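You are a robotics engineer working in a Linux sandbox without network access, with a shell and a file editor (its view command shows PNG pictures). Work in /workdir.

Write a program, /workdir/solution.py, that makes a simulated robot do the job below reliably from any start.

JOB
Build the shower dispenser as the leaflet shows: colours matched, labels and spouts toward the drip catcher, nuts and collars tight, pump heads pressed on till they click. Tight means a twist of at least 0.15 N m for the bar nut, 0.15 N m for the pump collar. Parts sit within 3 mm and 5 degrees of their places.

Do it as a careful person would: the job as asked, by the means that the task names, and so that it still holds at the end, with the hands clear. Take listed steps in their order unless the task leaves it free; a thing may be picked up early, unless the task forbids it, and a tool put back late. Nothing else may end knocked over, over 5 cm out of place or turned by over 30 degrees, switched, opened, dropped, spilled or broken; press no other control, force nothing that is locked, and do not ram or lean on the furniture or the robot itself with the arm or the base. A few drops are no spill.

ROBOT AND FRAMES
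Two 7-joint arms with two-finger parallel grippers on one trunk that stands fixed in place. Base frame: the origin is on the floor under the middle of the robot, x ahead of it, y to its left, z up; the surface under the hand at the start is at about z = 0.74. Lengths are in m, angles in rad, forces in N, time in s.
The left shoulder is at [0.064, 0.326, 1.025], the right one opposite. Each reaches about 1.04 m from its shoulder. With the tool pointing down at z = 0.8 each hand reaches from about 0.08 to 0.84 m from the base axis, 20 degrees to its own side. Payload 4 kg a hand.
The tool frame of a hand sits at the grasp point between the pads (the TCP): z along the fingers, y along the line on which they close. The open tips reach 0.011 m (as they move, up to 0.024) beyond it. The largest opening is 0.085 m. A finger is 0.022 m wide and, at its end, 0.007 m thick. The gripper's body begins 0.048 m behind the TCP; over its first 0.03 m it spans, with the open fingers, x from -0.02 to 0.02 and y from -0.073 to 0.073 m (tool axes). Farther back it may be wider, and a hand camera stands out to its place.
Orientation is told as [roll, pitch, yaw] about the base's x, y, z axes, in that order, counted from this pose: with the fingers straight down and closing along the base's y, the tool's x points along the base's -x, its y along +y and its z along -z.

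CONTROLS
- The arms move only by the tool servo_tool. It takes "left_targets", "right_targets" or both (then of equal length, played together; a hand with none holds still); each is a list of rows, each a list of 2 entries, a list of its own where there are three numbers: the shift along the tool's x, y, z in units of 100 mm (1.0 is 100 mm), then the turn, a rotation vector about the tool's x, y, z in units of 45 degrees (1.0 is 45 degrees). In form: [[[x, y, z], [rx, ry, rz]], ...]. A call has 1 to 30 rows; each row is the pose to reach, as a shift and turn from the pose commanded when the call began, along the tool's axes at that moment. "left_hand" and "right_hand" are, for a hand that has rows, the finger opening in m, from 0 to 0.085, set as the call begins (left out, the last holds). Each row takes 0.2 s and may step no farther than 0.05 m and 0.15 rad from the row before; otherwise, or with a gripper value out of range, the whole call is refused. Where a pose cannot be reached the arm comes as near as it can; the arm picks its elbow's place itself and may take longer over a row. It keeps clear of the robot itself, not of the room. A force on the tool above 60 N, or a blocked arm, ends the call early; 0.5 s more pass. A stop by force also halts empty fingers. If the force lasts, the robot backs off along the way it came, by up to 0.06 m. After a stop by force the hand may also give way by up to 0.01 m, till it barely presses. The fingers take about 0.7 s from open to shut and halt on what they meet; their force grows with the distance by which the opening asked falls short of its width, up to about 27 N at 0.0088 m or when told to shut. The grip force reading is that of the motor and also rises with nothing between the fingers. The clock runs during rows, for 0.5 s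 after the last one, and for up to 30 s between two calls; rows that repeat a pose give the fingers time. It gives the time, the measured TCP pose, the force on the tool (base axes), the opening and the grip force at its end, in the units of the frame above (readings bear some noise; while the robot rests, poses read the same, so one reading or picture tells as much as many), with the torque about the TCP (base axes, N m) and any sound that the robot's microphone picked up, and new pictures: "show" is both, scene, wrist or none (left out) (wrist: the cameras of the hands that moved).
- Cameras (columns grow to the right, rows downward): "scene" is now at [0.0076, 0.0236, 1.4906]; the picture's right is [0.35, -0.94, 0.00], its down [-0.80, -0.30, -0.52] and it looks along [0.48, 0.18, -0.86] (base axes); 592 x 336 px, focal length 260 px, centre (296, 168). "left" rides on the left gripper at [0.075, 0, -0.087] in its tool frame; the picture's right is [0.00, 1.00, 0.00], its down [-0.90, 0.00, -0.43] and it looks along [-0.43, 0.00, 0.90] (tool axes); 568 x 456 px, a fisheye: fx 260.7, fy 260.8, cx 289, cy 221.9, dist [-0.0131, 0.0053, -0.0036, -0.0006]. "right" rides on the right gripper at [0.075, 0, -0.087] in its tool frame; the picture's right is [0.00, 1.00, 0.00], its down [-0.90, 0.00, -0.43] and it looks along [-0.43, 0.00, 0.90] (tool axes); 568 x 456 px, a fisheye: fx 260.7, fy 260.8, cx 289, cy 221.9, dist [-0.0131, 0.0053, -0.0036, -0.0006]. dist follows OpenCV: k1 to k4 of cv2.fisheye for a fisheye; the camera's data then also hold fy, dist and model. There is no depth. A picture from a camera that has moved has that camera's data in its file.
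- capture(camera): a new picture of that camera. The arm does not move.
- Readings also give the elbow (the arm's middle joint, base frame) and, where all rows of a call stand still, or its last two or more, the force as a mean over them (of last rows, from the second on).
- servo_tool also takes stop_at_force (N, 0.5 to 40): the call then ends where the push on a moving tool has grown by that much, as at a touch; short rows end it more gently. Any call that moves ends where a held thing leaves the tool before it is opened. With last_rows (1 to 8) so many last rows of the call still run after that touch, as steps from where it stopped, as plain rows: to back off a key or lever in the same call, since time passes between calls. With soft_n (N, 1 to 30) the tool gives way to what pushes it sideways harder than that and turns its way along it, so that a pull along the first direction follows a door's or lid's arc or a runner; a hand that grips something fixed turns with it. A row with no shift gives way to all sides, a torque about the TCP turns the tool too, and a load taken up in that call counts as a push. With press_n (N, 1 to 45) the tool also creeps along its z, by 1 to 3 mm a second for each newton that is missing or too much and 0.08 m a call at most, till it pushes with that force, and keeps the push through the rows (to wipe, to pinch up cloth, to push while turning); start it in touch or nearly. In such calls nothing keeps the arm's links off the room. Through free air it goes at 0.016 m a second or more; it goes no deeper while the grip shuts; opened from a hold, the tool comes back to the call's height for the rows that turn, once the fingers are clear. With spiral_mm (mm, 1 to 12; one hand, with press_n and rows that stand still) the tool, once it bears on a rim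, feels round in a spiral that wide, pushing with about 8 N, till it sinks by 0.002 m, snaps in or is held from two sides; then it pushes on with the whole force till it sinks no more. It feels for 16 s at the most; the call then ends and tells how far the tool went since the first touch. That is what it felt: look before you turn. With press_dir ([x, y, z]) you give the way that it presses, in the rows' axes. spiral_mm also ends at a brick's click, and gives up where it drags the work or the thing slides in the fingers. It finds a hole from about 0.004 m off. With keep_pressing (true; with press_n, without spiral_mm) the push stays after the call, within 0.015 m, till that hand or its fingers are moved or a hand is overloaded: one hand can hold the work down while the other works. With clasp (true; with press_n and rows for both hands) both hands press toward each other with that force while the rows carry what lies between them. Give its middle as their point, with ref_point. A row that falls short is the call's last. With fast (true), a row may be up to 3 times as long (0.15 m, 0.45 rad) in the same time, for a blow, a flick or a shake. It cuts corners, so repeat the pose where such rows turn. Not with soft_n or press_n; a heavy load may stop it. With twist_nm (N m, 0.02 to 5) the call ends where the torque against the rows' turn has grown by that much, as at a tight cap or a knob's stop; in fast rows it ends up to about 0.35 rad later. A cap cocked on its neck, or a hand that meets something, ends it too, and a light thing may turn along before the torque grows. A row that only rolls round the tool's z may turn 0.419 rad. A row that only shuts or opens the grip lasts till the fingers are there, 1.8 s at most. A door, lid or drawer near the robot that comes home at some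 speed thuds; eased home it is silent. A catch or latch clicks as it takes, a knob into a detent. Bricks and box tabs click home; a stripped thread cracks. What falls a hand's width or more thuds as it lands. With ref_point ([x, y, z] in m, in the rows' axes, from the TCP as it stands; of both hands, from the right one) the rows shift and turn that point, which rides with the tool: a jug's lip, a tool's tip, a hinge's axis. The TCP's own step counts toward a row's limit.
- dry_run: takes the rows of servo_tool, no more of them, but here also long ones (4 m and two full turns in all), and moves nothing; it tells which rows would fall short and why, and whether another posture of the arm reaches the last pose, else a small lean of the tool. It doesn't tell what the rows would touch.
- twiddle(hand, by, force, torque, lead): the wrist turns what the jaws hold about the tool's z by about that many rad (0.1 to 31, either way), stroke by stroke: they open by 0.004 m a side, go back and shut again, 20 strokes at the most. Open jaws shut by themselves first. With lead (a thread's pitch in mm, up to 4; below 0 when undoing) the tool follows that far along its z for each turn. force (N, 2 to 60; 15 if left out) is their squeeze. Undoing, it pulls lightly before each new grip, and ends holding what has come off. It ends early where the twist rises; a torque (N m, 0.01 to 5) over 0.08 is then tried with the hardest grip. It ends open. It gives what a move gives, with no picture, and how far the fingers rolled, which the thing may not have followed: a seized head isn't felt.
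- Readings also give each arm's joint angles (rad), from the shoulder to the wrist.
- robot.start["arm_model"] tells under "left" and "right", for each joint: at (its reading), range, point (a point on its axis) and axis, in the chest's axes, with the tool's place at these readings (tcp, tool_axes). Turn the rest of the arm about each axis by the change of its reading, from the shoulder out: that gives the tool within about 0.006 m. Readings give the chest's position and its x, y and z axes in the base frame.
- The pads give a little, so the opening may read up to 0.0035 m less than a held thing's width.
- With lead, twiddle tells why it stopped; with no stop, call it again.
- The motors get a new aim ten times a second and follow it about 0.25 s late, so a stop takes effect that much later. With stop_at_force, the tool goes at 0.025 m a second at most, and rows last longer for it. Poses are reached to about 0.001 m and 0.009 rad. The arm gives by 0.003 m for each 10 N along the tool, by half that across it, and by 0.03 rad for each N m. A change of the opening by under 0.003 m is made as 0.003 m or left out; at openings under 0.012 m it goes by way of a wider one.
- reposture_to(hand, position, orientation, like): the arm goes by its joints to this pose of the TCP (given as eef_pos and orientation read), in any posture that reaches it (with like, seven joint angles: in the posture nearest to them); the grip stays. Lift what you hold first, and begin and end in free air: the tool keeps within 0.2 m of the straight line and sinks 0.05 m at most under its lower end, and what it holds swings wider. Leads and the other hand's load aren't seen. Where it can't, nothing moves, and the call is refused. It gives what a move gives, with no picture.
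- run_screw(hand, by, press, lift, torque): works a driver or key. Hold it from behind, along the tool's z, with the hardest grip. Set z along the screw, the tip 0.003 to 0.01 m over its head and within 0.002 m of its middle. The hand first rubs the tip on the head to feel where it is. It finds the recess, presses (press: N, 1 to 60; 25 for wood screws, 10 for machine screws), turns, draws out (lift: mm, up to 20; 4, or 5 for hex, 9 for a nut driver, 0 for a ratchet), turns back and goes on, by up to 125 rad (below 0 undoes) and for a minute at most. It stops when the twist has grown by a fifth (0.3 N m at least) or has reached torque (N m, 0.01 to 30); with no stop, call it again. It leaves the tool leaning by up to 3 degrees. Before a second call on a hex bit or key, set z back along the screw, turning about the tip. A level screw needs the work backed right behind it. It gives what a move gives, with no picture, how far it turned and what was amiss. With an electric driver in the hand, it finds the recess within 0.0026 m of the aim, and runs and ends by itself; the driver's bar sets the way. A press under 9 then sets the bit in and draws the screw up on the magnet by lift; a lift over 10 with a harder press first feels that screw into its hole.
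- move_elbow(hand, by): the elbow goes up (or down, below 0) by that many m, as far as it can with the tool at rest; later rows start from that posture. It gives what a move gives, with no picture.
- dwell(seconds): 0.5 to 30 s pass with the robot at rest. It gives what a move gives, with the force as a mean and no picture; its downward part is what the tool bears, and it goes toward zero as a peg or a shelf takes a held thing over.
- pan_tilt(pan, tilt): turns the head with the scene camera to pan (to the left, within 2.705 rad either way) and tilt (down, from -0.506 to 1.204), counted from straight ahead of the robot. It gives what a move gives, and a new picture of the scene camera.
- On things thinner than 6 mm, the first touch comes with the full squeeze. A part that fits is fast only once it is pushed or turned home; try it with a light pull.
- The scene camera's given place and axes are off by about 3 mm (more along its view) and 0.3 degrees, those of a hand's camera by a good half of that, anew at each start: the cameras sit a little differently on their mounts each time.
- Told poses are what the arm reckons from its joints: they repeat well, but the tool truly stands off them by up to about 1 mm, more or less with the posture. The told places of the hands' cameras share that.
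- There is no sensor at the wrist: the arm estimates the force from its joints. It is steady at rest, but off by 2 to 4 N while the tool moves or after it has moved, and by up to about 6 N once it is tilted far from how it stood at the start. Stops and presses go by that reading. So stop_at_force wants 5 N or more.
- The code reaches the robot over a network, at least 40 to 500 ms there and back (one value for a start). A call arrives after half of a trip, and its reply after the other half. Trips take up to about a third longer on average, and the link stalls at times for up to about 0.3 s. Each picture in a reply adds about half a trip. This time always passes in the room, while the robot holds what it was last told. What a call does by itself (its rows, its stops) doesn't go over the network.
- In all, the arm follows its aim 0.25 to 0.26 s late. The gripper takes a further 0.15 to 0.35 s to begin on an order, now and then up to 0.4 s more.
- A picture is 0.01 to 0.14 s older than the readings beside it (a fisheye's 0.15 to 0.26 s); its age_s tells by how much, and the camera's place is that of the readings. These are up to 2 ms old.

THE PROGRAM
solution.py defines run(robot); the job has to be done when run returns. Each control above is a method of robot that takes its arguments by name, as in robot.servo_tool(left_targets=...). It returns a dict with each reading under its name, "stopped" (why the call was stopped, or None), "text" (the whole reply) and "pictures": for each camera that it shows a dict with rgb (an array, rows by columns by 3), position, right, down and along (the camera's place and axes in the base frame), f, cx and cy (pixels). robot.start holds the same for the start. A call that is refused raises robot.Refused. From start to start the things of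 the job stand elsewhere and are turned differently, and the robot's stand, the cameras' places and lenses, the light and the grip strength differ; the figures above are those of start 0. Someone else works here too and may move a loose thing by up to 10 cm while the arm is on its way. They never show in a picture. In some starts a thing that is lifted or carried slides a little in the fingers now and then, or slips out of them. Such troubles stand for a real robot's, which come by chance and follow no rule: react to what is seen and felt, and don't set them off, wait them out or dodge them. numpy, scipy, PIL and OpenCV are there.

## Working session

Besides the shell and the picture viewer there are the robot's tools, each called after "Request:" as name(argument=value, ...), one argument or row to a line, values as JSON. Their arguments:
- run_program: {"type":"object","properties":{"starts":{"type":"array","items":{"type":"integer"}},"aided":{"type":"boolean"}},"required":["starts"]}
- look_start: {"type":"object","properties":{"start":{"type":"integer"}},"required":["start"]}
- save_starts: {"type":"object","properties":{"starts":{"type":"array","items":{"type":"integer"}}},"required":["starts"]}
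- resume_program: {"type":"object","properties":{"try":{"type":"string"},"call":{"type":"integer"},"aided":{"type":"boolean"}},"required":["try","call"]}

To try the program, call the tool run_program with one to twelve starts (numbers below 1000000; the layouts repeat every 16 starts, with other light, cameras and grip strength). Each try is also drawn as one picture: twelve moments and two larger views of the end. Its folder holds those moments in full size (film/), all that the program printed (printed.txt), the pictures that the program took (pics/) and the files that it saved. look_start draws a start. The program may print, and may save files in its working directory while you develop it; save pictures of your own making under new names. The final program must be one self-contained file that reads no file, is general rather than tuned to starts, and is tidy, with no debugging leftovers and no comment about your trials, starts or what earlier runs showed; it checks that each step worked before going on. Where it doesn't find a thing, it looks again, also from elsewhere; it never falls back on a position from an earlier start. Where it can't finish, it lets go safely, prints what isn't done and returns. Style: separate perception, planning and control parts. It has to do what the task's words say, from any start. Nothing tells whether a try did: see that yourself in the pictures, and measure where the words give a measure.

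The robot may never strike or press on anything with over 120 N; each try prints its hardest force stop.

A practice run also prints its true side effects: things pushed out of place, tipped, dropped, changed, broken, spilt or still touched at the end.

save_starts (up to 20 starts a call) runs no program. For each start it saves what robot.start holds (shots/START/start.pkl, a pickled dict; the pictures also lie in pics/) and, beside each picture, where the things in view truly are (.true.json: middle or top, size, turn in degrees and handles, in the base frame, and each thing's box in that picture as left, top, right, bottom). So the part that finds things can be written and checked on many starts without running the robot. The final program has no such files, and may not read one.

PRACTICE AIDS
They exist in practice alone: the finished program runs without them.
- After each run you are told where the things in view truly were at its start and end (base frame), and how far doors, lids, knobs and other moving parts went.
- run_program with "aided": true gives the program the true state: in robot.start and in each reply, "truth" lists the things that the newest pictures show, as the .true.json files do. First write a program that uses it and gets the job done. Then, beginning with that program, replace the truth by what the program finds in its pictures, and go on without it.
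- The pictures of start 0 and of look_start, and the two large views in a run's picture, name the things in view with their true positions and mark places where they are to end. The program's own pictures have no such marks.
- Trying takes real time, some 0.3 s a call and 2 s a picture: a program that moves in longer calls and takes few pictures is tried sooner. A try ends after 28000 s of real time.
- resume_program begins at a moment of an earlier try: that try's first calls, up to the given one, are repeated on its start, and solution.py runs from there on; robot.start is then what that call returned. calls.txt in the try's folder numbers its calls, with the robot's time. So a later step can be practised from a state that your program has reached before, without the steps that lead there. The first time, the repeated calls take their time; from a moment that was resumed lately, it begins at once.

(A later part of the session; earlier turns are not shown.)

```bash
cd /workdir; cat src/c_perception*
```

```text
# =============================================================================
# Perception: shapes are found by matching their edges in hand camera pictures
# =============================================================================

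SEEN, FOUND = 0.45, 0.55    # least scores: where a thing is expected, and elsewhere


def edge_field(image, valid, faint=1.0):
    """Per pixel: the edge's doubled direction as a vector that is about 1 long
    on the ridge of any edge that is more than faint, and the edge's plain strength."""
    smooth = cv2.GaussianBlur(image, (0, 0), 0.7)
    gx, gy = cv2.Sobel(smooth, -1, 1, 0) / 8, cv2.Sobel(smooth, -1, 0, 1) / 8
    xx, yy, xy = (gx * gx).sum(2), (gy * gy).sum(2), (gx * gy).sum(2)
    grain = np.percentile((xx + yy)[valid], 30) if valid.any() else 1.0
    scale = valid / (cv2.dilate(xx + yy, np.ones((3, 3))) + 5 * grain + faint ** 2)
    return np.dstack([(xx - yy) * scale, 2 * xy * scale, np.sqrt(xx + yy)]).astype(np.float32)


def lookup(image, pixels, interpolation=cv2.INTER_LINEAR):
    pixels = np.atleast_3d(pixels).astype(np.float32)
    return cv2.remap(image, pixels[..., 0], pixels[..., 1], interpolation)


class View:
    """One fisheye picture, with the hand and what it holds masked out."""

    def __init__(self, picture, mount, hand_pose, opening, held=None):
        self.picture, self.hand_pose, self.relief = picture, hand_pose, None
        self.rgb = picture["rgb"].astype(np.float32)
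        self.remount(mount)
        rows, columns = np.indices(self.rgb.shape[:2])
        lens = np.hypot(columns - picture["cx"], rows - picture["cy"]) < 1.03 * picture["f"]
        lens[:3], lens[-3:], lens[:, :3], lens[:, -3:] = False, False, False, False
        gripper = [b for b in hand_blocks(opening) if b.x == 0 and b.top > -0.09]
        self.beside_hand = self.without(lens, gripper, hand_pose)
        self.beside_load = (self.without(self.beside_hand, held[0].blocks, held[1])
                            if held else self.beside_hand)
        self.edges = edge_field(self.rgb, lens)

    def remount(self, mount):
        """Corrects the told camera pose by a shift and a turn in its own frame."""
        told = np.column_stack([self.picture[key] for key in ("right", "down", "along")])
        self.eye = self.picture["position"] + told @ mount[:3]
        self.axes = told @ turned(mount[3:])

    def project(self, points):
        picture = self.picture
        x, y, z = np.moveaxis((points - self.eye) @ self.axes, -1, 0)
        radius = np.hypot(x, y) + 1e-12
        angle = np.arctan2(radius, z)
        gain = angle * np.polyval([*picture["dist"][::-1], 1], angle ** 2) / radius
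        return np.stack([picture["cx"] + picture["f"] * gain * x,
                         picture["cy"] + picture["fy"] * gain * y], -1)

    def without(self, mask, blocks, pose):
        hidden = np.zeros(mask.shape, np.uint8)
        for block in blocks:
            outline = cv2.convexHull(self.project(carry(pose, block.corners())).astype(np.int32))
            cv2.fillConvexPoly(hidden, outline, 1)
        return mask & (cv2.dilate(hidden, np.ones((5, 5))) == 0)

    def ignore(self, things, relief):
        """Masks out the edges of known things, so that they aren't taken for another's,
        and what lies hidden behind them."""
        lines, self.relief = np.zeros(self.beside_load.shape, np.uint8), relief
        for thing in things:
            for shape in [thing.shape.outlined] + ([thing.kind.rescue.solid] if thing.kind.rescue else []):
                edges = shape.look(carry(inverse(thing.pose), self.eye), True)[0]
                half = edges[:, ALONG] * edges[:, SHARE, None] / 2
                ends = carry(thing.pose, np.stack([edges[:, POINT] - half, edges[:, POINT] + half], 1))
                cv2.polylines(lines, np.rint(self.project(ends)).astype(np.int32), False, 1, 2)
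        self.beside_load = self.beside_load & (lines == 0)

    def sees(self, points, in_hand=False):
        mask = self.beside_hand if in_hand else self.beside_load
        pixels = self.project(points).reshape(-1, points.shape[-2], 2)
        shown = lookup(mask.view(np.uint8), pixels, cv2.INTER_NEAREST).reshape(points.shape[:-1]) > 0
        return shown if in_hand or not self.relief else shown & self.relief.shows(points, self.eye)

    def colours(self, points):
        """The colours of those of the points that are in sight."""
        return lookup(self.rgb, self.project(points)[None])[0][self.sees(points)]


class Fit(NamedTuple):
    pose: np.ndarray
    score: float    # about 1 where all edges in sight match, about 0 by chance
    seen: float     # the length of edge in sight, as a share of all in one view
    least: float    # the score of the edges that run in the direction that matches worst

    @property
    def all_round(self):
        """A score that one long edge of something else cannot earn."""
        return (self.score + self.least) / 2


class Trace:
    """The edges of a posed shape that one view should show, and how they move
    in the picture, across themselves, when the shape is nudged."""

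    def __init__(self, view, shape, pose, in_hand=False):
        self.view = view
        edges, weights = shape.look(carry(inverse(pose), view.eye), in_hand)
        shown = view.sees(carry(pose, edges[:, POINT]), in_hand) if len(edges) else []
        self.edges, self.weights = edges[shown], (weights * edges[:, SHARE] / 0.002)[shown]
        self.seen = self.weights.sum() * 0.002 / shape.edge_length
        self.locate(self.edges, pose)

    def locate(self, edges, pose):
        self.points = carry(pose, edges[:, POINT])
        self.pixels = self.view.project(self.points)
        along = self.view.project(self.points + 1e-4 * edges[:, ALONG] @ pose[:3, :3].T) - self.pixels
        self.across = along[:, ::-1] * (1, -1) / np.linalg.norm(along, axis=1, keepdims=True)
        self.lever = self.points - pose[:3, 3]

    def rates(self):
        """Pixels across each edge per unit of twist."""
        moved = self.view.project(self.points + 1e-4 * np.eye(3)[:, None]) - self.pixels
        shift = np.sum(moved * self.across, axis=2).T / 1e-4
        return np.hstack([shift, np.cross(self.lever, shift)])

    def profiles(self, offsets):
        """The evidence of a parallel edge, and its strength, at offsets across."""
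        pixels = self.pixels[:, None] + offsets[:, None] * self.across[:, None]
        found = lookup(self.view.edges, pixels, cv2.INTER_CUBIC)
        x, y = self.across[:, :1], self.across[:, 1:]
        return found[..., 0] * (x * x - y * y) + found[..., 1] * 2 * x * y, found[..., 2]

    def nearest_edges(self, span):
        """The offset of the picture's edge from each sample, and the trust in it."""
        offsets = np.arange(-span - 1, span + 1.01, 0.5)
        evidence, strength = self.profiles(offsets)
        left, middle, right = strength[:, :-2], strength[:, 1:-1], strength[:, 2:]
        merit = (middle >= left) * (middle > right) * np.maximum(evidence[:, 1:-1], 0)
        best = np.argmax(merit * np.sqrt(np.abs(middle)) * np.exp(-(offsets[1:-1] / span) ** 2), axis=1)
        left, middle, right, merit = (a[np.arange(len(best)), best] for a in (left, middle, right, merit))
        between = np.clip((left - right) / (2 * (left - 2 * middle + right) - 1e-6), -1, 1)
        return offsets[1:-1][best] + 0.5 * between, merit


def traces_of(views, shape, pose, in_hand=False):
    traces = [Trace(view, shape, pose, in_hand) for view in views]
    return [trace for trace in traces if len(trace.edges) >= 6]


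def fit(views, shape, pose, leeway, in_hand=False):
    """Refines a pose. The rows of leeway are the twists by which it may be off, two shifts first."""
    leeway, amounts = np.asarray(leeway), np.zeros(len(leeway))
    for stage, span in enumerate((None, 2.0, 1.5, 1.5)):
        now = nudged(pose, amounts @ leeway)
        if stage < 2:
            traces = traces_of(views, shape, now, in_hand)
        if not traces:
            return Fit(pose, 0.0, 0.0, 0.0)
        for trace in traces:
            trace.locate(trace.edges, now)
        rates = np.vstack([trace.rates() for trace in traces]) @ leeway.T
        weights = np.concatenate([trace.weights for trace in traces])
        if span is None:
            amounts = best_guess(traces, rates, weights)
            continue
        offsets, trust = np.hstack([trace.nearest_edges(span) for trace in traces])
        change = np.zeros_like(amounts)
        for scale in (1.0, 0.6, 0.4, 0.3, 0.3):
            pull = weights * trust / (1 + ((offsets - rates @ change) / scale) ** 2) / 0.5 ** 2
            change = np.linalg.solve(rates.T * pull @ rates + np.eye(len(change)),
                                     rates.T * pull @ offsets - amounts)
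        amounts = amounts + change
    evidence = np.concatenate([trace.profiles(np.array([-0.5, 0, 0.5]))[0].max(axis=1)
                               for trace in traces])
    shares = weights * np.cos(bearing(rates.T) - np.arange(8)[:, None] * np.pi / 8) ** 2 + 1e-9
    return Fit(nudged(pose, amounts @ leeway), np.average(evidence, weights=weights),
               max(trace.seen for trace in traces), np.min(shares @ evidence / shares.sum(axis=1)))


def best_guess(traces, rates, weights):
    """Tries poses all over the leeway and returns the one with most evidence."""
    span = int(min(np.abs(rates).sum(axis=1).max() + 1, 24))
    evidence = np.vstack([trace.profiles(np.arange(-span, span + 0.1, 0.5))[0] for trace in traces])
    evidence = cv2.GaussianBlur(evidence, (7, 1), 1.2)
    some = slice(None, None, 1 + len(weights) // 400)
    rates, weights, evidence = rates[some], weights[some], evidence[some]
    best, random = np.zeros(rates.shape[1]), np.random.default_rng(0)
    for spread in (1.0, 0.3, 0.1):
        guesses = best + spread * random.uniform(-1, 1, (1000, len(best)))
        guesses[0] = best
        index = np.clip(np.rint(2 * (guesses @ rates.T + span)), 0, 4 * span).astype(int)
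        support = evidence[np.arange(len(weights)), index] @ weights / weights.sum()
        best = guesses[np.argmax(support - 0.01 * (guesses ** 2).sum(axis=1))]
    return best


def sliding(shape, reach, turn=None):
    """The leeway of a thing that lies on a level surface."""
    leeway = np.diag([reach, reach, 0, 0, 0, reach / shape.radius if turn is None else turn])
    return leeway[[0, 1, 5] if shape.period else [0, 1]]


def lying(thing, pose, reach, rise=0.003):
    """The leeway of a thing whose height is in doubt too; a head may also rock."""
    rocking = [np.r_[0, 0, 0, 0.08 * pose[:3, 0]]] if thing.kind is HEADS else []
    return np.vstack([sliding(thing.shape, reach), [0, 0, rise, 0, 0, 0], *rocking])


def gripped(pose, hand_pose, slide, tilt, play):
    """The leeway of a part between the pads: it may slide and turn on them."""
    x, y, z = hand_pose[:3, :3].T
    pads = carry(hand_pose, (0, 0, 0.015))
    shifts = [np.r_[shift, 0, 0, 0] for shift in (slide * x, 0.0005 * y, slide * z)]
    turns = [np.r_[np.cross(turn, pose[:3, 3] - pads), turn] for turn in (tilt * y, play * x, play * z)]
    return np.array(shifts + turns)


def grip_seen(view, kind, pose):
    """The pose of a held part that was at this pose unless it has slid."""
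    shape, hand = kind.held or kind.shape, view.hand_pose
    toward = bearing(carry(inverse(pose), view.eye))
    facing = upright((0, 0, 0), toward - wrap(toward, shape.period) if shape.period else toward)
    rolled = [pose @ facing @ upright((0, 0, 0), spin) for spin in kind.spins]
    fits = [fit([view], shape, pose, gripped(pose, hand, 0.0005, kind.play, kind.play), in_hand=True)
            for pose in rolled]
    pose, firm = max(zip(rolled, fits), key=lambda option: option[1].score)
    steps = gripped(pose, hand, 0.006, 0.09, 0)[[0, 2, 3]]
    slid, ends = [], np.array([(0, 0, 0), (0, 0, shape.top)])
    downward = (-1, 0, 1) if firm.score > 0.6 else range(-1, 5)
    for counts in product((-1, 0, 1), downward, (-1, 0, 1)):
        start = nudged(pose, counts @ steps)
        found = fit([view], shape, start, gripped(start, hand, 0.0035, 0.05, kind.play), in_hand=True)
        moved = np.abs(carry(inverse(pose) @ found.pose, ends) - ends).max()
        slid.append((found.score * min(found.seen / max(firm.seen, 0.01) + 0.2, 1) - 5 * moved, found))
    merit, found = max(slid, key=lambda option: option[0])
    best = found if merit > firm.score + 0.06 else firm
    return best._replace(pose=best.pose @ inverse(facing))


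def calibrate(views, pose):
    """The camera's true mount and the stand's pose, from views all round its dots."""
    marks = []
    for view in views:
        own = fit([view], DOTS, pose, np.diag([0.008, 0.008, 0.007, 0, 0, 0.03])[[0, 1, 2, 5]])
        if own.score < 0.6:
            return None
        trace = Trace(view, DOTS, own.pose)
        offsets, trust = trace.nearest_edges(2.0)
        marks.append((trace, trace.pixels + offsets[:, None] * trace.across,
                      np.sqrt(trace.weights * trust)))

    def stand_pose(x):
        return nudged(pose, np.array([x[6], x[7], 0, 0, 0, x[8]]))

    def misfit(x):
        errors = [x[:6] / 0.003]
        for trace, pixels, trust in marks:
            trace.view.remount(x[:6])
            rims = trace.edges[:, POINT] + x[9] * trace.edges[:, OUTWARD]
            model = trace.view.project(carry(stand_pose(x), rims))
            errors.append(trust * np.sum((model - pixels) * trace.across, axis=1) / 0.3)
        return np.concatenate(errors)

    found = least_squares(misfit, np.zeros(10), loss="soft_l1", x_scale=0.001)
    return (found.x[:6], stand_pose(found.x)) if np.median(np.abs(found.fun)) < 1.0 else None


class Plan:
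    """Views laid onto level planes over a stretch of the table, for wide searches."""

    def __init__(self, views, low, high, cell=0.0015, steep=4, faint=1.0):
        self.views, self.low = views, np.array(low[:2])
        self.cell, self.steep, self.faint = cell, steep, faint
        self.fields, self.searches = {}, {}
        self.xs, self.ys = (np.arange(low[k], high[k], cell) for k in (0, 1))
        self.size = cv2.getOptimalDFTSize(len(self.ys)), cv2.getOptimalDFTSize(len(self.xs))

    def field(self, z):
        """The spectrum of the mean edge field at a height; steep views count most."""
        key = round(z / 0.002)
        if key not in self.fields:
            total = np.zeros((len(self.ys), len(self.xs), 3), np.float32)
            for view in self.views:
                height = view.eye[2] - z
                near = [np.flatnonzero(np.abs(axis - view.eye[k]) < height)
                        for k, axis in enumerate((self.xs, self.ys))]
                if min(map(len, near)) < 8:
                    continue
                x, y = np.meshgrid(self.xs[near[0]], self.ys[near[1]])
                points = np.dstack([x, y, np.full_like(x, z)])
                slant = np.hypot(x - view.eye[0], y - view.eye[1]) / height
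                valid = view.sees(points) & (slant < 1)
                weight = valid * np.exp(-self.steep * slant ** 2)
                found = edge_field(lookup(view.rgb, view.project(points), cv2.INTER_CUBIC), valid, self.faint)
                found[..., 2] = 1
                total[np.ix_(near[1], near[0])] += found * weight[..., None]
            mean = cv2.GaussianBlur(total[..., :2] / (total[..., 2:] + 0.01), (0, 0), 0.7)
            self.fields[key] = fft2(mean[..., 0] + 1j * mean[..., 1], self.size)
        return self.fields[key]

    def guesses(self, shape, rest):
        key = shape, rest.tobytes()
        if key not in self.searches:
            self.searches[key] = [pose for _, pose in self.search(shape, rest, shape.period, 8)]
        return self.searches[key]

    def search(self, shape, rest, sweep, count):
        """The likeliest poses of a shape that rests as in the pose rest, slid anywhere
        on the plan and turned by up to sweep, with their scores."""
        edges = shape.look(carry(inverse(rest), UP * 10))[0]
        yaws = np.arange(0, sweep or 1e-9, 3 * self.cell / shape.radius)
        heights = carry(rest, edges[:, POINT])[:, 2]
        tiers = np.round(heights / 0.008)
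        layers = [(tiers == tier, self.field(heights[tiers == tier].mean())) for tier in np.unique(tiers)]
        size = self.size
        best, best_yaw = np.full(size, -1.0), np.zeros(size)
        for yaw in yaws:
            pose = upright((0, 0, 0), yaw) @ rest
            cells = np.rint(carry(pose, edges[:, POINT]) / self.cell).astype(int)
            along = edges[:, ALONG] @ pose[:3, :3].T
            votes = -np.exp(2j * np.arctan2(along[:, 1], along[:, 0])) * edges[:, SHARE]
            spectrum = 0
            for chosen, transform in layers:
                stamp = np.zeros(size, np.complex64)
                np.add.at(stamp, (cells[chosen, 1] % size[0], cells[chosen, 0] % size[1]), votes[chosen])
                spectrum = spectrum + transform * np.conj(fft2(stamp))
            score = ifft2(spectrum).real / edges[:, SHARE].sum()
            best_yaw[score > best] = yaw
            best = np.maximum(best, score)
        return [(best[cell], upright(place, best_yaw[cell]) @ rest)
                for cell, place in self.peaks(best, count, 0.01)]

    def knots(self, z, count):
        """The places where edges of all directions crowd together."""
        field = ifft2(self.field(z))
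        total, real, imaginary = (cv2.GaussianBlur(part.astype(np.float32), (0, 0), 0.01 / self.cell)
                                  for part in (np.abs(field), field.real, field.imag))
        return [place for _, place in self.peaks(total - np.hypot(real, imaginary), count, 0.025)]

    def peaks(self, scores, count, apart):
        """The cells and places of the highest scores that lie some way apart."""
        scores = scores.copy()
        for _ in range(count):
            row, column = np.unravel_index(np.argmax(scores), self.size)
            yield (row, column), np.r_[self.low + self.cell * np.array([column, row]), 0]
            cv2.circle(scores, (int(column), int(row)), int(apart / self.cell), -1.0, -1)


def closest_views(views, shape, pose, count=2):
    top = carry(pose, [(0, 0, shape.top)])
    return sorted((view for view in views if view.sees(top)[0]),
                  key=lambda view: spacing(view.eye, top[0]))[:count]


def colour_at(views, pose, radius, height):
    """The name of the colour on a level circle, or None if it is grey."""
    circle = carry(pose, arc([0, 0, height], radius, 0)[:, POINT])
    colours = np.vstack([view.colours(circle) for view in views] + [np.zeros((1, 3))])
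    chroma = (colours - colours.min(axis=1, keepdims=True)) / (colours.max(axis=1, keepdims=True) + 20)
    vivid = np.median(chroma[chroma.max(axis=1) >= np.median(chroma.max(axis=1))], axis=0)
    return COLOURS[np.argmax(vivid)] if vivid.max() > 0.15 else None


def has_label(view, pose):
    """Whether the front of the flask is paler than its shoulder, as the label is."""
    def saturation(points):
        colours = view.colours(carry(pose, points))
        return np.median(np.ptp(colours, axis=1) / (colours.max(axis=1) + 5)) if len(colours) else np.nan

    patch = [(x, -0.025, z) for x in np.linspace(-0.014, 0.014, 8) for z in np.linspace(0.03, 0.06, 8)]
    above_patch = [(x, -0.025, 0.082) for x in np.linspace(-0.014, 0.014, 8)]
    return saturation(patch) < 0.6 * saturation(above_patch)


def sighted(views, thing, pose, reach):
    """The thing's fit near a pose, if it is there and of the right colour."""
    views = closest_views(views, thing.shape, pose)
    found = fit(views, thing.shape, pose, lying(thing, pose, reach))
    if found.score < SEEN or found.seen < 0.2:
        return None
    if thing.colour and colour_at(views, found.pose, *thing.kind.paint) != thing.colour:
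        return None
    return found


def levels(kind):
    """A kind's rests, and the same on the bare table."""
    return [*kind.rests, *(frame(UP * (TABLE - TRAY)) @ rest for rest in kind.rests
                           if TABLE < rest[2, 3] < TRAY + 0.003)]


def resting_as(level, pose):
    return upright(at_height(pose[:3, 3], 0), yaw_of(pose)) @ level


def settled(views, thing, pose):
    """The fit of the thing at rest on its tray or else on the table, if the pose is
    about that high."""
    if not thing.kind.rescue:
        return resting_as(thing.kind.rests[0], pose)
    views, rests = closest_views(views, thing.shape, pose), levels(thing.kind)
    for group in (rests[:len(thing.kind.rests)], rests[len(thing.kind.rests):]):
        if any(-0.0028 < pose[2, 3] - rest[2, 3] < 0.004 for rest in group):
            fits = [fit(views, thing.shape, resting_as(rest, pose), sliding(thing.shape, 0.002))
                    for rest in group if abs(pose[2, 3] - rest[2, 3]) < 0.0065]
            best = max(fits, key=lambda found: found.score)
            return best.pose if best.score > 0.3 else pose
    return pose


def seated(views, kind, pose):
    """The fit of a part that was set down at this pose and may have been held up."""
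    tilts = [np.r_[0, 0, 0, 0.1 * pose[:3, 0]], np.r_[0, 0, 0, 0.02 * pose[:3, 1]]] if kind.long else []
    fits = [fit(views, kind.shape, nudged(pose, np.r_[UP * rise, 0, 0, 0]),
                np.vstack([sliding(kind.shape, 0.003), [0, 0, 0.004, 0, 0, 0], *tilts]))
            for rise in (0.0, 0.006, 0.012)]
    best = max(fits, key=lambda found: found.score - 5 * abs(found.pose[2, 3] - pose[2, 3]))
    return best if best.score > SEEN and best.seen > 0.15 else None


def overlap(shape, pose, other):
    """Whether the middle of a posed shape falls on another thing."""
    middle = carry(inverse(other.pose) @ pose, (0, 0, shape.top / 2))
    return any(block.margin(middle) < 0.008 or block._replace(holes=()).margin(middle) < 0
               for block in other.shape.blocks)


def discover(plan, thing, others):
    """The best fit of a thing anywhere on the plan where no other thing is."""
    guesses = [pose for rest in thing.kind.rests for pose in plan.guesses(thing.shape, rest)
               if not any(overlap(thing.shape, pose, other) for other in others)]
    fits = [sighted(plan.views, thing, pose, 0.003) for pose in guesses]
    return max((found for found in fits if found and found.score > FOUND), default=None,
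               key=lambda found: found.score - 8 * min(abs(found.pose[2, 3] - level[2, 3])
                                                       for level in levels(thing.kind)))


def postures(rescue, floor):
    """Poses of a part that lies any way up on a floor, but for their yaw."""
    solid = rescue.solid
    for tilt, spin in rescue.lies:
        axes = turned([tilt, 0, 0]) @ turned(UP * spin)
        height = -((solid.hull - solid.middle) @ axes[2]).min()
        if height < 0.07:
            yield frame(UP * (floor + height) - axes @ solid.middle, axes)


def sweep_of(solid, pose):
    """The turn about the vertical after which a posed solid looks the same."""
    return solid.period if abs(pose[2, 2]) > 0.999 else TURN


def tumbling(solid, pose, reach):
    """The leeway of a thing of which nothing is sure."""
    lever = pose[:3, 3] - carry(pose, solid.middle)
    arms = [np.linalg.norm(np.cross(solid.hull - solid.middle, axis), axis=1).max() for axis in np.eye(3)]
    turns = [axis * min(2.5 * reach / arm, 50 * reach) for axis, arm in zip(pose[:3, :3].T, arms)]
    return np.vstack([np.diag([reach, reach, 2.5 * reach, 0, 0, 0])[:3],
                      *(np.r_[np.cross(turn, lever), turn] for turn in turns[:3 if solid.period else 2])])


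def merit_of(found):
    """How much speaks for a fit: a good match counts more where more of it is seen."""
    return (found.all_round - 0.25) * min(found.seen, 2.0)


def fallen_fit(views, thing, pose):
    """The fit of a fallen thing near a pose, and its merit; no merit if the colour is wrong."""
    solid = thing.kind.rescue.solid
    middle = carry(pose, [solid.middle])
    views = sorted((view for view in views if view.sees(middle, in_hand=True)[0]),
                   key=lambda view: spacing(view.eye, middle[0]))[:4]
    rough = fit(views, solid, pose, tumbling(solid, pose, 0.004)).pose
    found = fit(views, solid, rough, tumbling(solid, rough, 0.002))
    right = not thing.colour or colour_at(views, found.pose, *thing.kind.paint) == thing.colour
    sunk = max(TABLE - 0.002 - carry(found.pose, solid.hull)[:, 2].min(), 0)
    return right * merit_of(found._replace(score=found.score - 40 * sunk)), found


def matched_guesses(plan, rescue, floors):
    """Poses in which a fallen part's outline matches the plan, the likeliest first."""
    guesses = [guess for floor in floors for rest in postures(rescue, floor)
               for guess in plan.search(rescue.solid, rest, sweep_of(rescue.solid, rest), 8)]
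    return [pose for _, pose in sorted(guesses, key=lambda guess: -guess[0])]


def spun_guesses(views, rescue, place):
    """The likeliest of all the poses in which a small part may lie at a place."""
    views, fits = sorted(views, key=lambda view: spacing(view.eye, place))[:2], []
    for rest in postures(rescue, place[2]):
        centred = frame(-at_height(carry(rest, rescue.waists[0]), 0)) @ rest
        for yaw in np.arange(0, sweep_of(rescue.solid, rest) or 0.1, TURN / 12):
            fits.append(fit(views, rescue.solid, upright(at_height(place, 0), yaw) @ centred,
                            np.diag([0.014, 0.014, 0, 0, 0, 0.27])[[0, 1, 5]]))
    return [found.pose for found in sorted(fits, key=lambda found: -merit_of(found))[:4]]


def fallen_guesses(views, rescue, area, floors, relief, knots):
    """Poses in which a fallen part may lie in an area. A small part is also tried
    every way round at so many knots of unknown edges."""
    plan, poses = Plan(views, *area, cell=0.002, steep=5, faint=10), []
    for place in plan.knots(floors[0] + 0.006, knots) if rescue.small else ():
        poses += spun_guesses(views, rescue, place - UP * relief.over(place[None]))
    return poses + matched_guesses(plan, rescue, floors)


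def discover_fallen(views, thing, guesses, possible):
    """The good fits of a fallen thing near the guessed poses, as far as they are
    possible: one for each place, the best first."""
    solid = thing.kind.rescue.solid

    def crowd(pose, poses, within):
        return sum(spacing(carry(pose, solid.middle), carry(other, solid.middle)) < within
                   for other in poses)

    poses, best = [], []
    for pose in guesses:
        if len(poses) < 56 and crowd(pose, poses, 0.015) < 24 and possible(pose):
            poses.append(pose)
    for merit, found in sorted((fallen_fit(views, thing, pose) for pose in poses),
                               key=lambda option: -option[0]):
        if merit > 0.1 and possible(found.pose) and not crowd(found.pose, [b.pose for b in best], 0.03):
            best.append(found)
    return best


def rests_near(kind, pose, relief):
    """The poses near this one in which a part would rest on the floor, each with
    whether it would count as fallen."""
    solid, up = kind.rescue.solid, pose[2, :3]
    rests = [(resting_as(level, pose), False) for level in levels(kind)]
    landing = max(kind.rescue.landings, key=lambda landing: landing @ up)
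    if landing[2] < 0.5:
        laid = pose @ frame(solid.middle, turned(np.cross(landing, up))) @ frame(-solid.middle)
        foot = carry(laid, solid.hull)[:, 2].min()
        rests += [(frame(UP * (floor - foot)) @ laid, True) for floor in (TRAY, TABLE)]
    for rest, fallen in rests:
        hull = carry(rest, solid.hull)
        gap = relief.over(at_height(carry(rest, solid.middle), hull[:, 2].min())[None])[0]
        shift = np.abs(hull - carry(pose, solid.hull)).max()
        if gap > -0.002 and (shift < 0.015 and gap < 0.002 if fallen else shift < 0.009):
            yield rest, fallen


def true_lie(views, thing, found, relief):
    """The pose of a thing that was found as fallen, and whether it is fallen indeed. It may be
    the other way up, which shows best where it stands, though the plainer top matches more
    readily. In doubt, it rests on the floor and lies as it was set down."""
    def merit(option):
        up = option[0].pose[:3, 2]
        as_set_down = 0 if thing.strayed else up @ thing.pose[:3, 2] * (0.15 - 0.1 * abs(up[2]))
        return (option[0].score - 0.4) * option[0].seen + as_set_down - 0.03 * up[2]

    rescue, solid = thing.kind.rescue, thing.kind.rescue.solid
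    flipped = fallen_fit(views, thing, found.pose @ frame(2 * solid.middle, turned([np.pi, 0, 0])))[1]
    ways, options = sorted((found, flipped), key=lambda way: -way.pose[2, 2]), []
    for way in ways[:1] if rescue.two_faced else ways:
        options.append((way._replace(score=way.score - 0.06), True))
        options += [(fit(views, solid, pose, sliding(solid, 0.003)), fallen)
                    for pose, fallen in rests_near(thing.kind, way.pose, relief)]
    best, fallen = max(options, key=merit)
    return best.pose, fallen
```

```bash
cd /workdir; cat src/f_job*
```

```text
class Carrier:
    """Moves the left hand, and what it holds, among the known things."""

    TOUCH = 6.0     # the lightest touch that the arm feels reliably

    def __init__(self, arm, scene):
        self.arm, self.scene, self.load = arm, scene, None

    def bulk(self):
        return bulk(self.arm.width, self.load)

    def move(self, goal=None, **options):
        stopped = self.arm.move(goal, **options)
        self.check_load()
        if stopped:
            raise (OutOfReach if stopped == FELL_SHORT else Setback)(stopped)

    def lower(self, goal, **options):
        """Feels its way to a goal; returns how far above it the hand was held up."""
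        left = self.arm.lower(goal, self.TOUCH, **options)
        self.check_load()
        return left

    def check_load(self):
        if self.load and (self.arm.width < 0.004 or LOST_HOLD in (self.arm.reply["stopped"] or "")):
            thing, home, here, self.load = self.load.thing, self.load.home, self.arm.hand.position, None
            if thing.kind is CORES and home is not None and spacing(here, home[:3, 3]) < 0.03:
                thing.pose = home       # it may have slid back into the rack
            else:
                thing.pose, thing.fallen, thing.strayed = upright(at_height(here, TRAY)), True, True
            raise Setback(f"the {thing.kind.name} slipped out of the fingers")

    def travel(self, goal, **options):
        """Goes up, over and down to a goal."""
        if goal is None:
            raise OutOfReach("the place is out of reach")
        here = self.arm.commanded
        points = np.vstack([self.bulk(), bulk(options.get("opening", self.arm.width))])
        cruise = self.scene.planner().relief.cruise_height(points, here, goal)
        if here.position[2] < cruise - 0.003:
            self.move(here.at_height(cruise))
        if goal.position[2] >= cruise - 0.003:
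            return self.move(goal, **options)
        self.move(goal.at_height(cruise), opening=options.pop("opening", None))
        if self.lower(goal) > 0.002:
            raise Setback("something is in the hand's way")
        if options:
            self.move(**options)

    def rise(self):
        """Takes the hand up clear of everything, or as far as the arm goes."""
        with suppress(OutOfReach):
            self.move(self.arm.commanded.at_height(max(self.arm.hand.position[2], 1.1)))

    def untangle(self):
        """Puts the arm right if it has swung over into another posture."""
        if self.arm.tangled():
            self.rise()
            self.arm.unwind()
            self.check_load()

    def take(self, grasp):
        """Comes down round a thing from just over it, and grips it."""
        load, hand = grasp.load, hand_of(grasp.pose, self.arm.commanded.yaw)
        thing, rough = load.thing, load.thing.fallen or load.makeshift
        self.move(hand.at_height(self.arm.commanded.position[2]))
        if self.lower(hand) > (0.004 if rough else 0.002):
            raise Setback(f"the fingers were held up beside the {thing.kind.name}")
        self.move(opening=0.0, hold=4)
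        if abs(self.arm.width - load.span) > (0.3 * load.span if rough else 0.003):
            self.move(opening=grasp.opening, hold=4)
            thing.strayed = thing.fallen or thing.kind is CORES
            raise Setback(f"the fingers missed the {thing.kind.name}")
        in_tool = between_pads(load.in_tool, inverse(self.arm.hand.pose) @ thing.pose)
        home = None if rough or thing.kind is HEADS else thing.pose     # not back on a peg
        self.load, thing.pose = load._replace(in_tool=in_tool, home=home), None

    def insert(self, goal):
        """Lowers the load onto a seat, feeling round where it is held up."""
        kind, floor = self.load.thing.kind, goal.position[2] - 0.002
        self.arm.clicked = False
        if self.lower(goal.at_height(floor), step=0.0025) - 0.002 > kind.caught:
            self.arm.feel_round(8, 2.5)
            self.check_load()
            if self.lower(self.arm.commanded.at_height(floor), step=0.0025) - 0.003 > kind.caught:
                raise Setback(f"the {kind.name} doesn't go onto its seat")

    def press_home(self, height):
        """Pushes the load down to its click by aiming ever deeper; the arm's give sets the force."""
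        for depth in (0.0015, 0.004, 0.0065, 0.0095, 0.013):
            self.move(self.arm.commanded.at_height(height - depth), step=0.001, hold=1)
            if self.arm.clicked:
                return self.move(self.arm.commanded.at_height(height))
        raise Setback(f"the {self.load.thing.kind.name} doesn't click")

    def let_go(self, pose):
        """Opens the fingers; the load is expected to settle at the pose."""
        load, self.load = self.load, None
        load.thing.pose = pose
        self.move(opening=min(max(load.span, self.arm.width) + LEAVING, WIDEST), hold=4)

    def put_down(self, pose):
        hand = self.scene.reach.hand(pose @ inverse(self.load.in_tool))
        self.travel(hand.raised(0.025))
        self.lower(hand.raised(-0.008))
        self.let_go(pose)

    def set_aside(self):
        """Puts the load down in the open, as near upright as its grip allows."""
        thing = self.load.thing
        cost, pose = self.scene.planner().landing(self.load, self.scene.places())
        if np.isinf(cost):
            raise Setback(f"there is no room to set the {thing.kind.name} down")
        thing.fallen = True
        self.put_down(pose)

    def put_back(self):
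        """Puts the load down, so that it can be taken afresh."""
        if self.load.home is None:
            self.set_aside()
        else:
            self.put_down(self.load.home)

    def abandon(self):
        """Sets the load down on whatever is under it."""
        self.lower(self.arm.commanded.at_height(TABLE))
        self.let_go(self.arm.hand.pose @ self.load.in_tool)


# =============================================================================
# Looking: which pictures to take, and what they mean for the scene
# =============================================================================

class Scout:
    """Takes pictures and keeps the scene up to date."""

    def __init__(self, carrier):
        self.carrier, self.arm, self.scene = carrier, carrier.arm, carrier.scene
        self.reach, self.stand = self.scene.reach, self.scene.stand
        self.mount = np.zeros(6)

    def look(self, hand, near=False, **options):
        """The view from a pose; a near one is reached in a straight line."""
        (self.carrier.move if near else self.carrier.travel)(hand, hold=2, show="wrist", **options)
        pose, load = self.arm.hand.pose, self.carrier.load
        held = load and (load.thing.shape, pose @ load.in_tool)
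        return View(self.arm.reply["pictures"]["left"], self.mount, pose, self.arm.width, held)

    def take_stock(self, views, low, high, things):
        """Confirms the things where they were, or else finds them in the area."""
        for thing in things:
            found = thing.pose is not None and sighted(views, thing, thing.pose, 0.005)
            thing.pose = settled(views, thing, found.pose) if found and found.score > FOUND else None
        plan = Plan(views, low, high)
        for thing in things:
            if thing.pose is None and thing.kind is not CORES:  # which stand only in their rack
                found = discover(plan, thing, self.scene.known())
                thing.pose = settled(views, thing, found.pose) if found else None

    def survey(self, things):
        """Looks over the whole table for those of the things that aren't found, and
        again from elsewhere if need be. Returns the last views."""
        views = []
        for shift in ((0, 0), (0, 0.10), (0.05, -0.06)):
            missing = [thing for thing in things if thing.pose is None]
            if missing:
                views = [self.look(hand) for hand in survey_hands(shift) if self.reach.allows(hand)]
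                self.take_stock(views, *TABLE_AREA, missing)
        for thing in things:
            if thing.pose is None:
                raise Impasse(f"the {thing.kind.name} isn't to be seen")
        return views

    def views_over(self, places, floor):
        """Views with the camera over those of the places that the arm gets to, the TCP
        no lower than the floor."""
        planner, points, views = self.scene.planner(), self.carrier.bulk(), []
        for place in places:
            with suppress(OutOfReach):
                views.append(self.look(planner.overlook(place, points, floor)))
        return views

    def find_again(self, thing):
        """Looks for a thing round its last place, upright or fallen, then everywhere."""
        last = thing.pose
        if last is not None and not thing.fallen:
            centre, span = thing.position, 0.13 + thing.shape.radius
            views = self.views_over(places_round(self.reach, centre, 0.07), 0.99)
            self.take_stock(views, centre - span, centre + span, [thing])
        elif thing.fallen and not thing.strayed and self.examine(thing):
            return
        if last is not None and thing.kind.rescue and (thing.fallen or thing.pose is None):
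            centre, bounds = carry(last, thing.shape.middle)[:2], self.scene.bounds()
            thing.strayed = True
            if self.find_fallen(thing, np.clip([centre - 0.19, centre + 0.19], *bounds)):
                return
            thing.pose, thing.fallen, thing.hunts = None, False, thing.hunts + 1
            if thing.hunts > 3:
                raise Impasse(f"the {thing.kind.name} is lost")
            if self.find_fallen(thing, bounds):
                return
            thing.pose, thing.fallen = None, False
        try:
            self.survey([thing])
        except Impasse:
            thing.pose = last
            raise
        if thing.strayed:
            self.examine(thing)

    def search(self, thing, views, area, floors, knots, guesses=()):
        """The fits of a fallen part among the known things, the best first."""
        planner, rescue = self.scene.planner(but=thing), thing.kind.rescue

        def possible(pose):
            return (carry(pose, rescue.solid.middle)[0] < self.reach.back
                    and planner.relief.could_bear(thing.shape, pose))

        for view in views:
            view.ignore(planner.things, planner.relief)
        guesses = [*guesses, *fallen_guesses(views, rescue, area, floors, planner.relief, knots)]
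        return discover_fallen(views, thing, guesses, possible)

    def find_fallen(self, thing, area):
        """Searches an area for a part that may lie any way up. Returns whether it was found."""
        rescue, thing.pose = thing.kind.rescue, None
        floors = [TRAY + 0.003, *(TABLE + perch for perch in rescue.perches)]
        views, margin = self.views_over(places_over(*area), 0.99), rescue.solid.radius / 2
        for found in self.search(thing, views, area + [[-margin], [margin]], floors, 2 + len(views) // 3)[:3]:
            thing.pose = found.pose
            if self.examine(thing):
                return True
        return False

    def examine(self, thing):
        """Looks closely at how a fallen part lies. Returns whether it is there."""
        size, middle = thing.kind.rescue.solid.radius, thing.middle
        foot = carry(thing.pose, thing.shape.hull)[:, 2].min()
        places = [middle, *places_round(self.reach, middle, 0.06 + 0.2 * size)]
        views = self.views_over(places, middle[2] + 0.04 + size)
        nearby = [frame((x, y, 0)) @ thing.pose for x, y in product((0, -0.006, 0.006), repeat=2)]
        fits = self.search(thing, views, (middle - 0.03 - size, middle + 0.03 + size), [foot], 2, nearby)
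        if not fits or fits[0].all_round < (0.42 if thing.strayed else 0.35):
            return False
        thing.pose, thing.fallen = true_lie(views, thing, fits[0], self.scene.planner(but=thing).relief)
        thing.strayed = False
        return True

    def find_trays(self, views):
        """Finds the trays under the bar and the rack. The leaflet stands behind them."""
        bar = next(thing for thing in self.scene.loose if thing.kind is BARS)
        for tray, content in zip(self.scene.trays, (bar, self.scene.rack)):
            found = discover(Plan(views, content.position - 0.3, content.position + 0.3), tray, [])
            tray.pose = found and settled(views, tray, found.pose)
        self.reach.back = 0.03 + max(carry(thing.pose, thing.shape.hull)[:, 0].max()
                                     for thing in self.scene.planner().things)

    def calibrate(self):
        """Measures the camera's mount on the stand's dots. Returns their colours."""
        high, low = calibration_hands(self.reach, self.stand.pose)
        views = [self.look(hand) for hand in high]
        found = None
        if views and sighted(views[-1:], self.stand, self.stand.pose, 0.008):
            self.carrier.travel(low[0])
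            views += [self.look(hand, near=True) for hand in low]
            found = calibrate(views, self.stand.pose)
        if not found:
            self.find_again(self.stand)
            raise Setback("the stand's dots aren't clear")
        self.mount, self.stand.pose = found
        colours = [colour_at(views, self.stand.pose @ frame((x, 0, 0)), 0.010, 0.012) for x in POCKETS]
        if set(colours) != set(COLOURS):
            raise Setback("the colours of the stand's dots aren't clear")
        return colours

    def find_everything(self):
        """Finds the stand, calibrates on it, and then finds the parts. Returns the
        colours of the stand's dots."""
        views = self.survey([self.stand])
        colours = persist(self.calibrate)
        for view in views:
            view.remount(self.mount)
        parts = [self.scene.rack, *self.scene.loose]
        self.take_stock(views, *TABLE_AREA, parts)
        self.survey(parts)
        self.find_trays(views)
        self.scene.unpack_rack()
        return colours

    def sight(self, views, thing, reach):
        """The fit of a loose thing near its pose, if it is there. A core may melt into its
        rack, and is then placed by the rack until the fingers have missed it."""
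        found, rack = sighted(views, thing, thing.pose, reach), self.scene.rack
        if found or thing.kind is not CORES or thing.strayed:
            return found
        found = fit(views, rack.shape, rack.pose, sliding(rack.shape, 0.003))
        hole = min(RACK_HOLES, key=lambda hole: spacing(carry(rack.pose, hole), thing.position))
        return found._replace(pose=found.pose @ frame(hole)) if found.score > SEEN else None

    def spot(self, thing):
        """Brings a loose thing's pose up to date, wherever it now is. Returns a fresh
        view of it from above, unless it lies fallen."""
        for _ in range(3):
            if thing.pose is not None and not thing.fallen:
                aside = 0.04 * heading(self.reach.middle_yaw(thing.position) + TURN / 4)
                point = thing.position + aside * (thing.kind is CORES)
                opening = thing.kind.span + TAKING
                view = self.look(self.scene.planner().overlook(point, bulk(opening)), opening=opening)
                found = self.sight([view], thing, 0.006)
                if found:
                    thing.pose = frame(at_height(found.pose[:3, 3], thing.position[2]), found.pose[:3, :3])
                    return view
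            self.find_again(thing)
            if thing.fallen:
                return None
        raise Setback(f"the {thing.kind.name} can't be made out")

    def find_label(self, flask):
        """Turns the flask's frame so that the label is its front."""
        faces = [flask.pose @ upright((0, 0, 0), k * TURN / 4) for k in range(4)]
        for pose in sorted(faces, key=lambda pose: -pose[:3, 1] @ (flask.position - self.arm.shoulder)):
            hand = self.scene.planner().overlook(carry(pose, (0, -0.11, 0)), self.carrier.bulk(),
                                                 yaw=yaw_of(pose) + TURN / 4)
            if hand and has_label(self.look(hand), pose):
                flask.pose = pose
                return
        raise Setback("no label shows on the flask")

    def close_in(self, grasp, first_view):
        """Brings the open fingers just over a thing and refines its pose from there."""
        thing = grasp.load.thing
        hand = peek(self.reach.hand(grasp.pose), thing)
        views = [first_view, self.look(hand, opening=grasp.opening)]
        found = self.sight(views[1:], thing, 0.003) and self.sight(views, thing, 0.003)
        if found:
            thing.pose = settled(views, thing, found.pose)
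        elif not grasp.blind and thing.kind is not CORES:
            raise Setback(f"the {thing.kind.name} isn't where it was")

    def look_at_seat(self, step, hover):
        """Two views of a seat, the second from the pose that hover() gives; the
        stand's pose is brought up to date. Returns the views."""
        for _ in range(3):
            aside = 0.06 * hover().pose[:3, 1] * (step.kind is BARS)
            point = self.scene.start(step)[:3, 3] + aside
            views = [self.look(self.scene.planner().vantage(hover(), point, self.carrier.bulk()))]
            if self.follow_stand(views):
                views.append(self.look(hover()))
                if self.follow_stand(views[1:]) and self.follow_stand(views):
                    return views
            self.find_again(self.stand)
        raise Setback("the stand can't be made out")

    def follow_stand(self, views):
        """Refines the stand's pose; it counts as pushed only where that fits clearly better."""
        firm, pushed = (fit(views, self.stand.shape, self.stand.pose, sliding(STAND, reach))
                        for reach in (0.0005, 0.006))
        found = pushed if pushed.score > firm.score + 0.05 else firm
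        if found.score > FOUND:
            self.stand.pose = found.pose
        return found.score > FOUND

    def true_start(self, step, views):
        """Where the step's part is to be set, centred on what guides it there."""
        start, edges = self.scene.start(step), self.stand.shape.edges
        if step.kind.guide is None:
            return start
        near = np.hypot(edges[:, 0] - step.seat[0], edges[:, 1] - step.seat[1]) < 0.0175
        guide = self.stand.shape.showing(edges[near & (edges[:, 2] > step.kind.guide)])
        found = fit(views, guide, self.stand.pose, sliding(guide, 0.002)[:2])
        return found.pose @ inverse(self.stand.pose) @ start if found.score > SEEN else start

    def check_grip(self, view):
        """Measures how the load lies in the fingers, and returns whether that showed.
        A catcher shows too little of it."""
        load = self.carrier.load
        if load.thing.kind is not CATCHERS:
            found = grip_seen(view, load.thing.kind, view.hand_pose @ load.in_tool)
            if found.score > SEEN:
                self.carrier.load = load._replace(in_tool=inverse(view.hand_pose) @ found.pose)
                return True
        return False

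    def inspect(self, thing):
        """Measures a part that the hand has just left on the stand. Returns whether
        it was seen there."""
        here, planner, points = self.arm.commanded, self.scene.planner(), self.carrier.bulk()
        above = here.at_height(planner.relief.cruise_height(points, here, here) + 0.01)
        views = [self.look(above, near=True)]
        aside = -0.06 * self.stand.pose[:3, 1] * thing.kind.long
        for turn in (0, TURN / 4, -TURN / 4):
            hand = planner.overlook(thing.position + aside, points, yaw=here.yaw + turn)
            views += [self.look(hand)] if hand else []
            self.follow_stand(views[-2:])
            found = seated(views[-2:], thing.kind, thing.pose)
            thing.fallen = thing.strayed = not found
            if found:
                thing.pose = found.pose
                return True
        return False


# =============================================================================
# The job
# =============================================================================

def persist(action, *arguments, tries=5):
    for left in reversed(range(tries)):
        try:
            return action(*arguments)
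        except Setback as setback:
            if not left or isinstance(setback, Impasse):
                raise
            print(f"Trying again: {setback}.")


class Builder:
    """Carries out the leaflet's steps."""

    TIGHTENING = 0.22   # N m

    def __init__(self, robot):
        self.robot, self.arm = robot, Arm(robot, "left")
        self.scene = Scene(Reach(self.arm.shoulder))
        self.carrier = Carrier(self.arm, self.scene)
        self.scout = Scout(self.carrier)
        self.steps = leaflet(COLOURS)
        self.begin_step()

    def begin_step(self):
        self.part = None    # the part that has been taken for the step
        self.on_seat = False
        self.shunned = []   # the grasps that have failed
        self.fumbles = 0    # how often it hasn't gone onto its seat with this grip

    def build(self):
        right = Arm(self.robot, "right")
        right.move(right.hand.at_height(max(right.hand.position[2], 1.15)))
        right.move(right.hand.at((0.25, -0.58, 1.15)))
        self.carrier.untangle()
        self.steps = leaflet(self.scout.find_everything())
        while self.steps:
            persist(self.install, self.steps[0], tries=14)
            self.scene.fitted(self.part, self.steps.pop(0))
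            self.begin_step()

    def install(self, step):
        """Takes a step on from wherever it stands."""
        self.carrier.untangle()
        load = self.carrier.load
        if load and (self.fumbles >= 2 or load.thing is not self.part):
            self.carrier.put_back()
        if not (self.on_seat or self.carrier.load):
            part = self.part or self.choose(step)
            self.pick(part, self.scene.start(step))
            self.begin_step()
            self.part = part
        if not self.on_seat:
            self.place(step)
        if step.kind.lead:
            self.screw(step)

    def choose(self, step):
        """Of the parts that would do for a step, the one that is easiest to take."""
        def cost(thing):
            return np.inf if thing.pose is None else self.grasp(thing, self.scene.start(step)).cost

        options = [thing for thing in self.scene.loose
                   if thing.kind is step.kind and thing.colour == step.colour]
        return min(options, key=cost) if len(options) > 1 else options[0]

    def grasp(self, thing, seat=None):
        return self.scene.planner(but=thing).grasp(thing, seat, self.scene.places(but=thing), self.shunned)

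    def pick(self, thing, seat=None):
        """Takes a thing up for a seat, or for setting it aside."""
        view = self.scout.spot(thing)
        if len(self.shunned) > 1 and not thing.fallen and thing.kind is not CORES:
            self.scout.examine(thing)   # it may not be standing as it seems from above
        if thing.kind is FLASKS and seat is not None and not thing.fallen:
            self.scout.find_label(thing)
        grasp = self.grasp(thing, seat)
        if not grasp.load:
            if seat is not None:
                self.make_room(thing)
            raise Setback(f"there was no room to grasp the {thing.kind.name}")
        self.shunned.append(grasp.pose)
        if thing.fallen or grasp.load.makeshift:
            self.carrier.travel(self.scene.reach.hand(grasp.pose).raised(0.03), opening=grasp.opening)
        else:
            self.scout.close_in(grasp, view)
        self.shunned.append(grasp.pose)     # twice, if it is the fingers that fail
        self.carrier.take(grasp)

    def make_room(self, thing):
        """Sets aside the nearest neighbour of a thing that can be taken."""
        gaps = {other: self.scene.gap(thing.middle, other)
                for other in self.scene.known(but=thing) if other in self.scene.loose}
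        for other in sorted(gaps, key=gaps.get):
            if gaps[other] < 0.09 and self.grasp(other).load:
                self.pick(other)
                return self.carrier.set_aside()

    def place(self, step):
        """Sets the load on its seat, lets go, and checks how it sits."""
        kind, carrier, scene = step.kind, self.carrier, self.scene
        self.fumbles += 1
        cost, pose = scene.planner().seating(carrier.load, scene.start(step))
        if np.isinf(cost):
            carrier.set_aside()
            raise Setback(f"the {kind.name} was set down for a better grip")
        way_round = inverse(scene.start(step)) @ pose

        def hand_for(start):
            return scene.reach.hand(start @ way_round @ inverse(carrier.load.in_tool))

        def hover():
            return hand_for(scene.start(step)).raised(kind.entry - kind.drive + 0.025)

        views = self.scout.look_at_seat(step, hover)
        if not self.scout.check_grip(views[-1]) and kind is HEADS:
            raise Setback("the way that the spout points isn't clear")
        start = self.scout.true_start(step, views)
        goal = hand_for(start)
        carrier.move(goal.raised(kind.entry - kind.drive + 0.005))
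        carrier.insert(goal)
        if kind is HEADS:   # it would tip off its stem if it were let go before the click
            carrier.press_home(goal.position[2] - kind.drive)
            carrier.let_go(scene.seat(step))
        else:
            carrier.let_go(start)
            if not (self.scout.inspect(self.part) and scene.sits(self.part, step, kind.drive)):
                raise Setback(f"the {kind.name} doesn't sit right")
        self.on_seat = True

    def screw(self, step):
        """Runs a nut or collar down its thread till it is tight."""
        kind, part = step.kind, self.part
        centre = at_height(part.position, self.scene.start(step)[2, 3])
        hand = Hand(centre + grip(kind, 0, 0)[:3, 3], self.scene.reach.middle_yaw(centre))
        self.carrier.travel(hand, opening=kind.span + TAKING)
        thread = TURN * kind.drive / kind.lead
        rolled, tight = self.arm.screw(thread + 5 * TURN, kind.lead, self.TIGHTENING)
        part.pose = frame(centre - UP * kind.drive)
        seen = self.scout.inspect(part)
        if not tight or (rolled < 0.8 * thread and not (seen and self.scene.sits(part, step))):
            self.carrier.travel(hand.raised(part.position[2] - centre[2]))
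            self.arm.screw(-rolled - TURN, -kind.lead, self.TIGHTENING)
            self.on_seat, part.pose = False, frame(centre)
            self.carrier.move(opening=kind.span + LEAVING, hold=4)
            raise Setback(f"the {kind.name} doesn't run down tight")

    def withdraw(self):
        """Puts down what the hand still holds, in the open if it can, and takes the hand clear."""
        carrier = self.carrier
        for action in (carrier.untangle, carrier.put_back, carrier.abandon):
            if carrier.load:
                with suppress(Setback, self.robot.Refused):
                    action()
        with suppress(Setback, self.robot.Refused):
            carrier.rise()


def run(robot):
    builder = Builder(robot)
    try:
        builder.build()
    except Exception as trouble:
        print(f"Stopped: {trouble}. Not done: {', '.join(map(str, builder.steps))}.")
    builder.withdraw()
```

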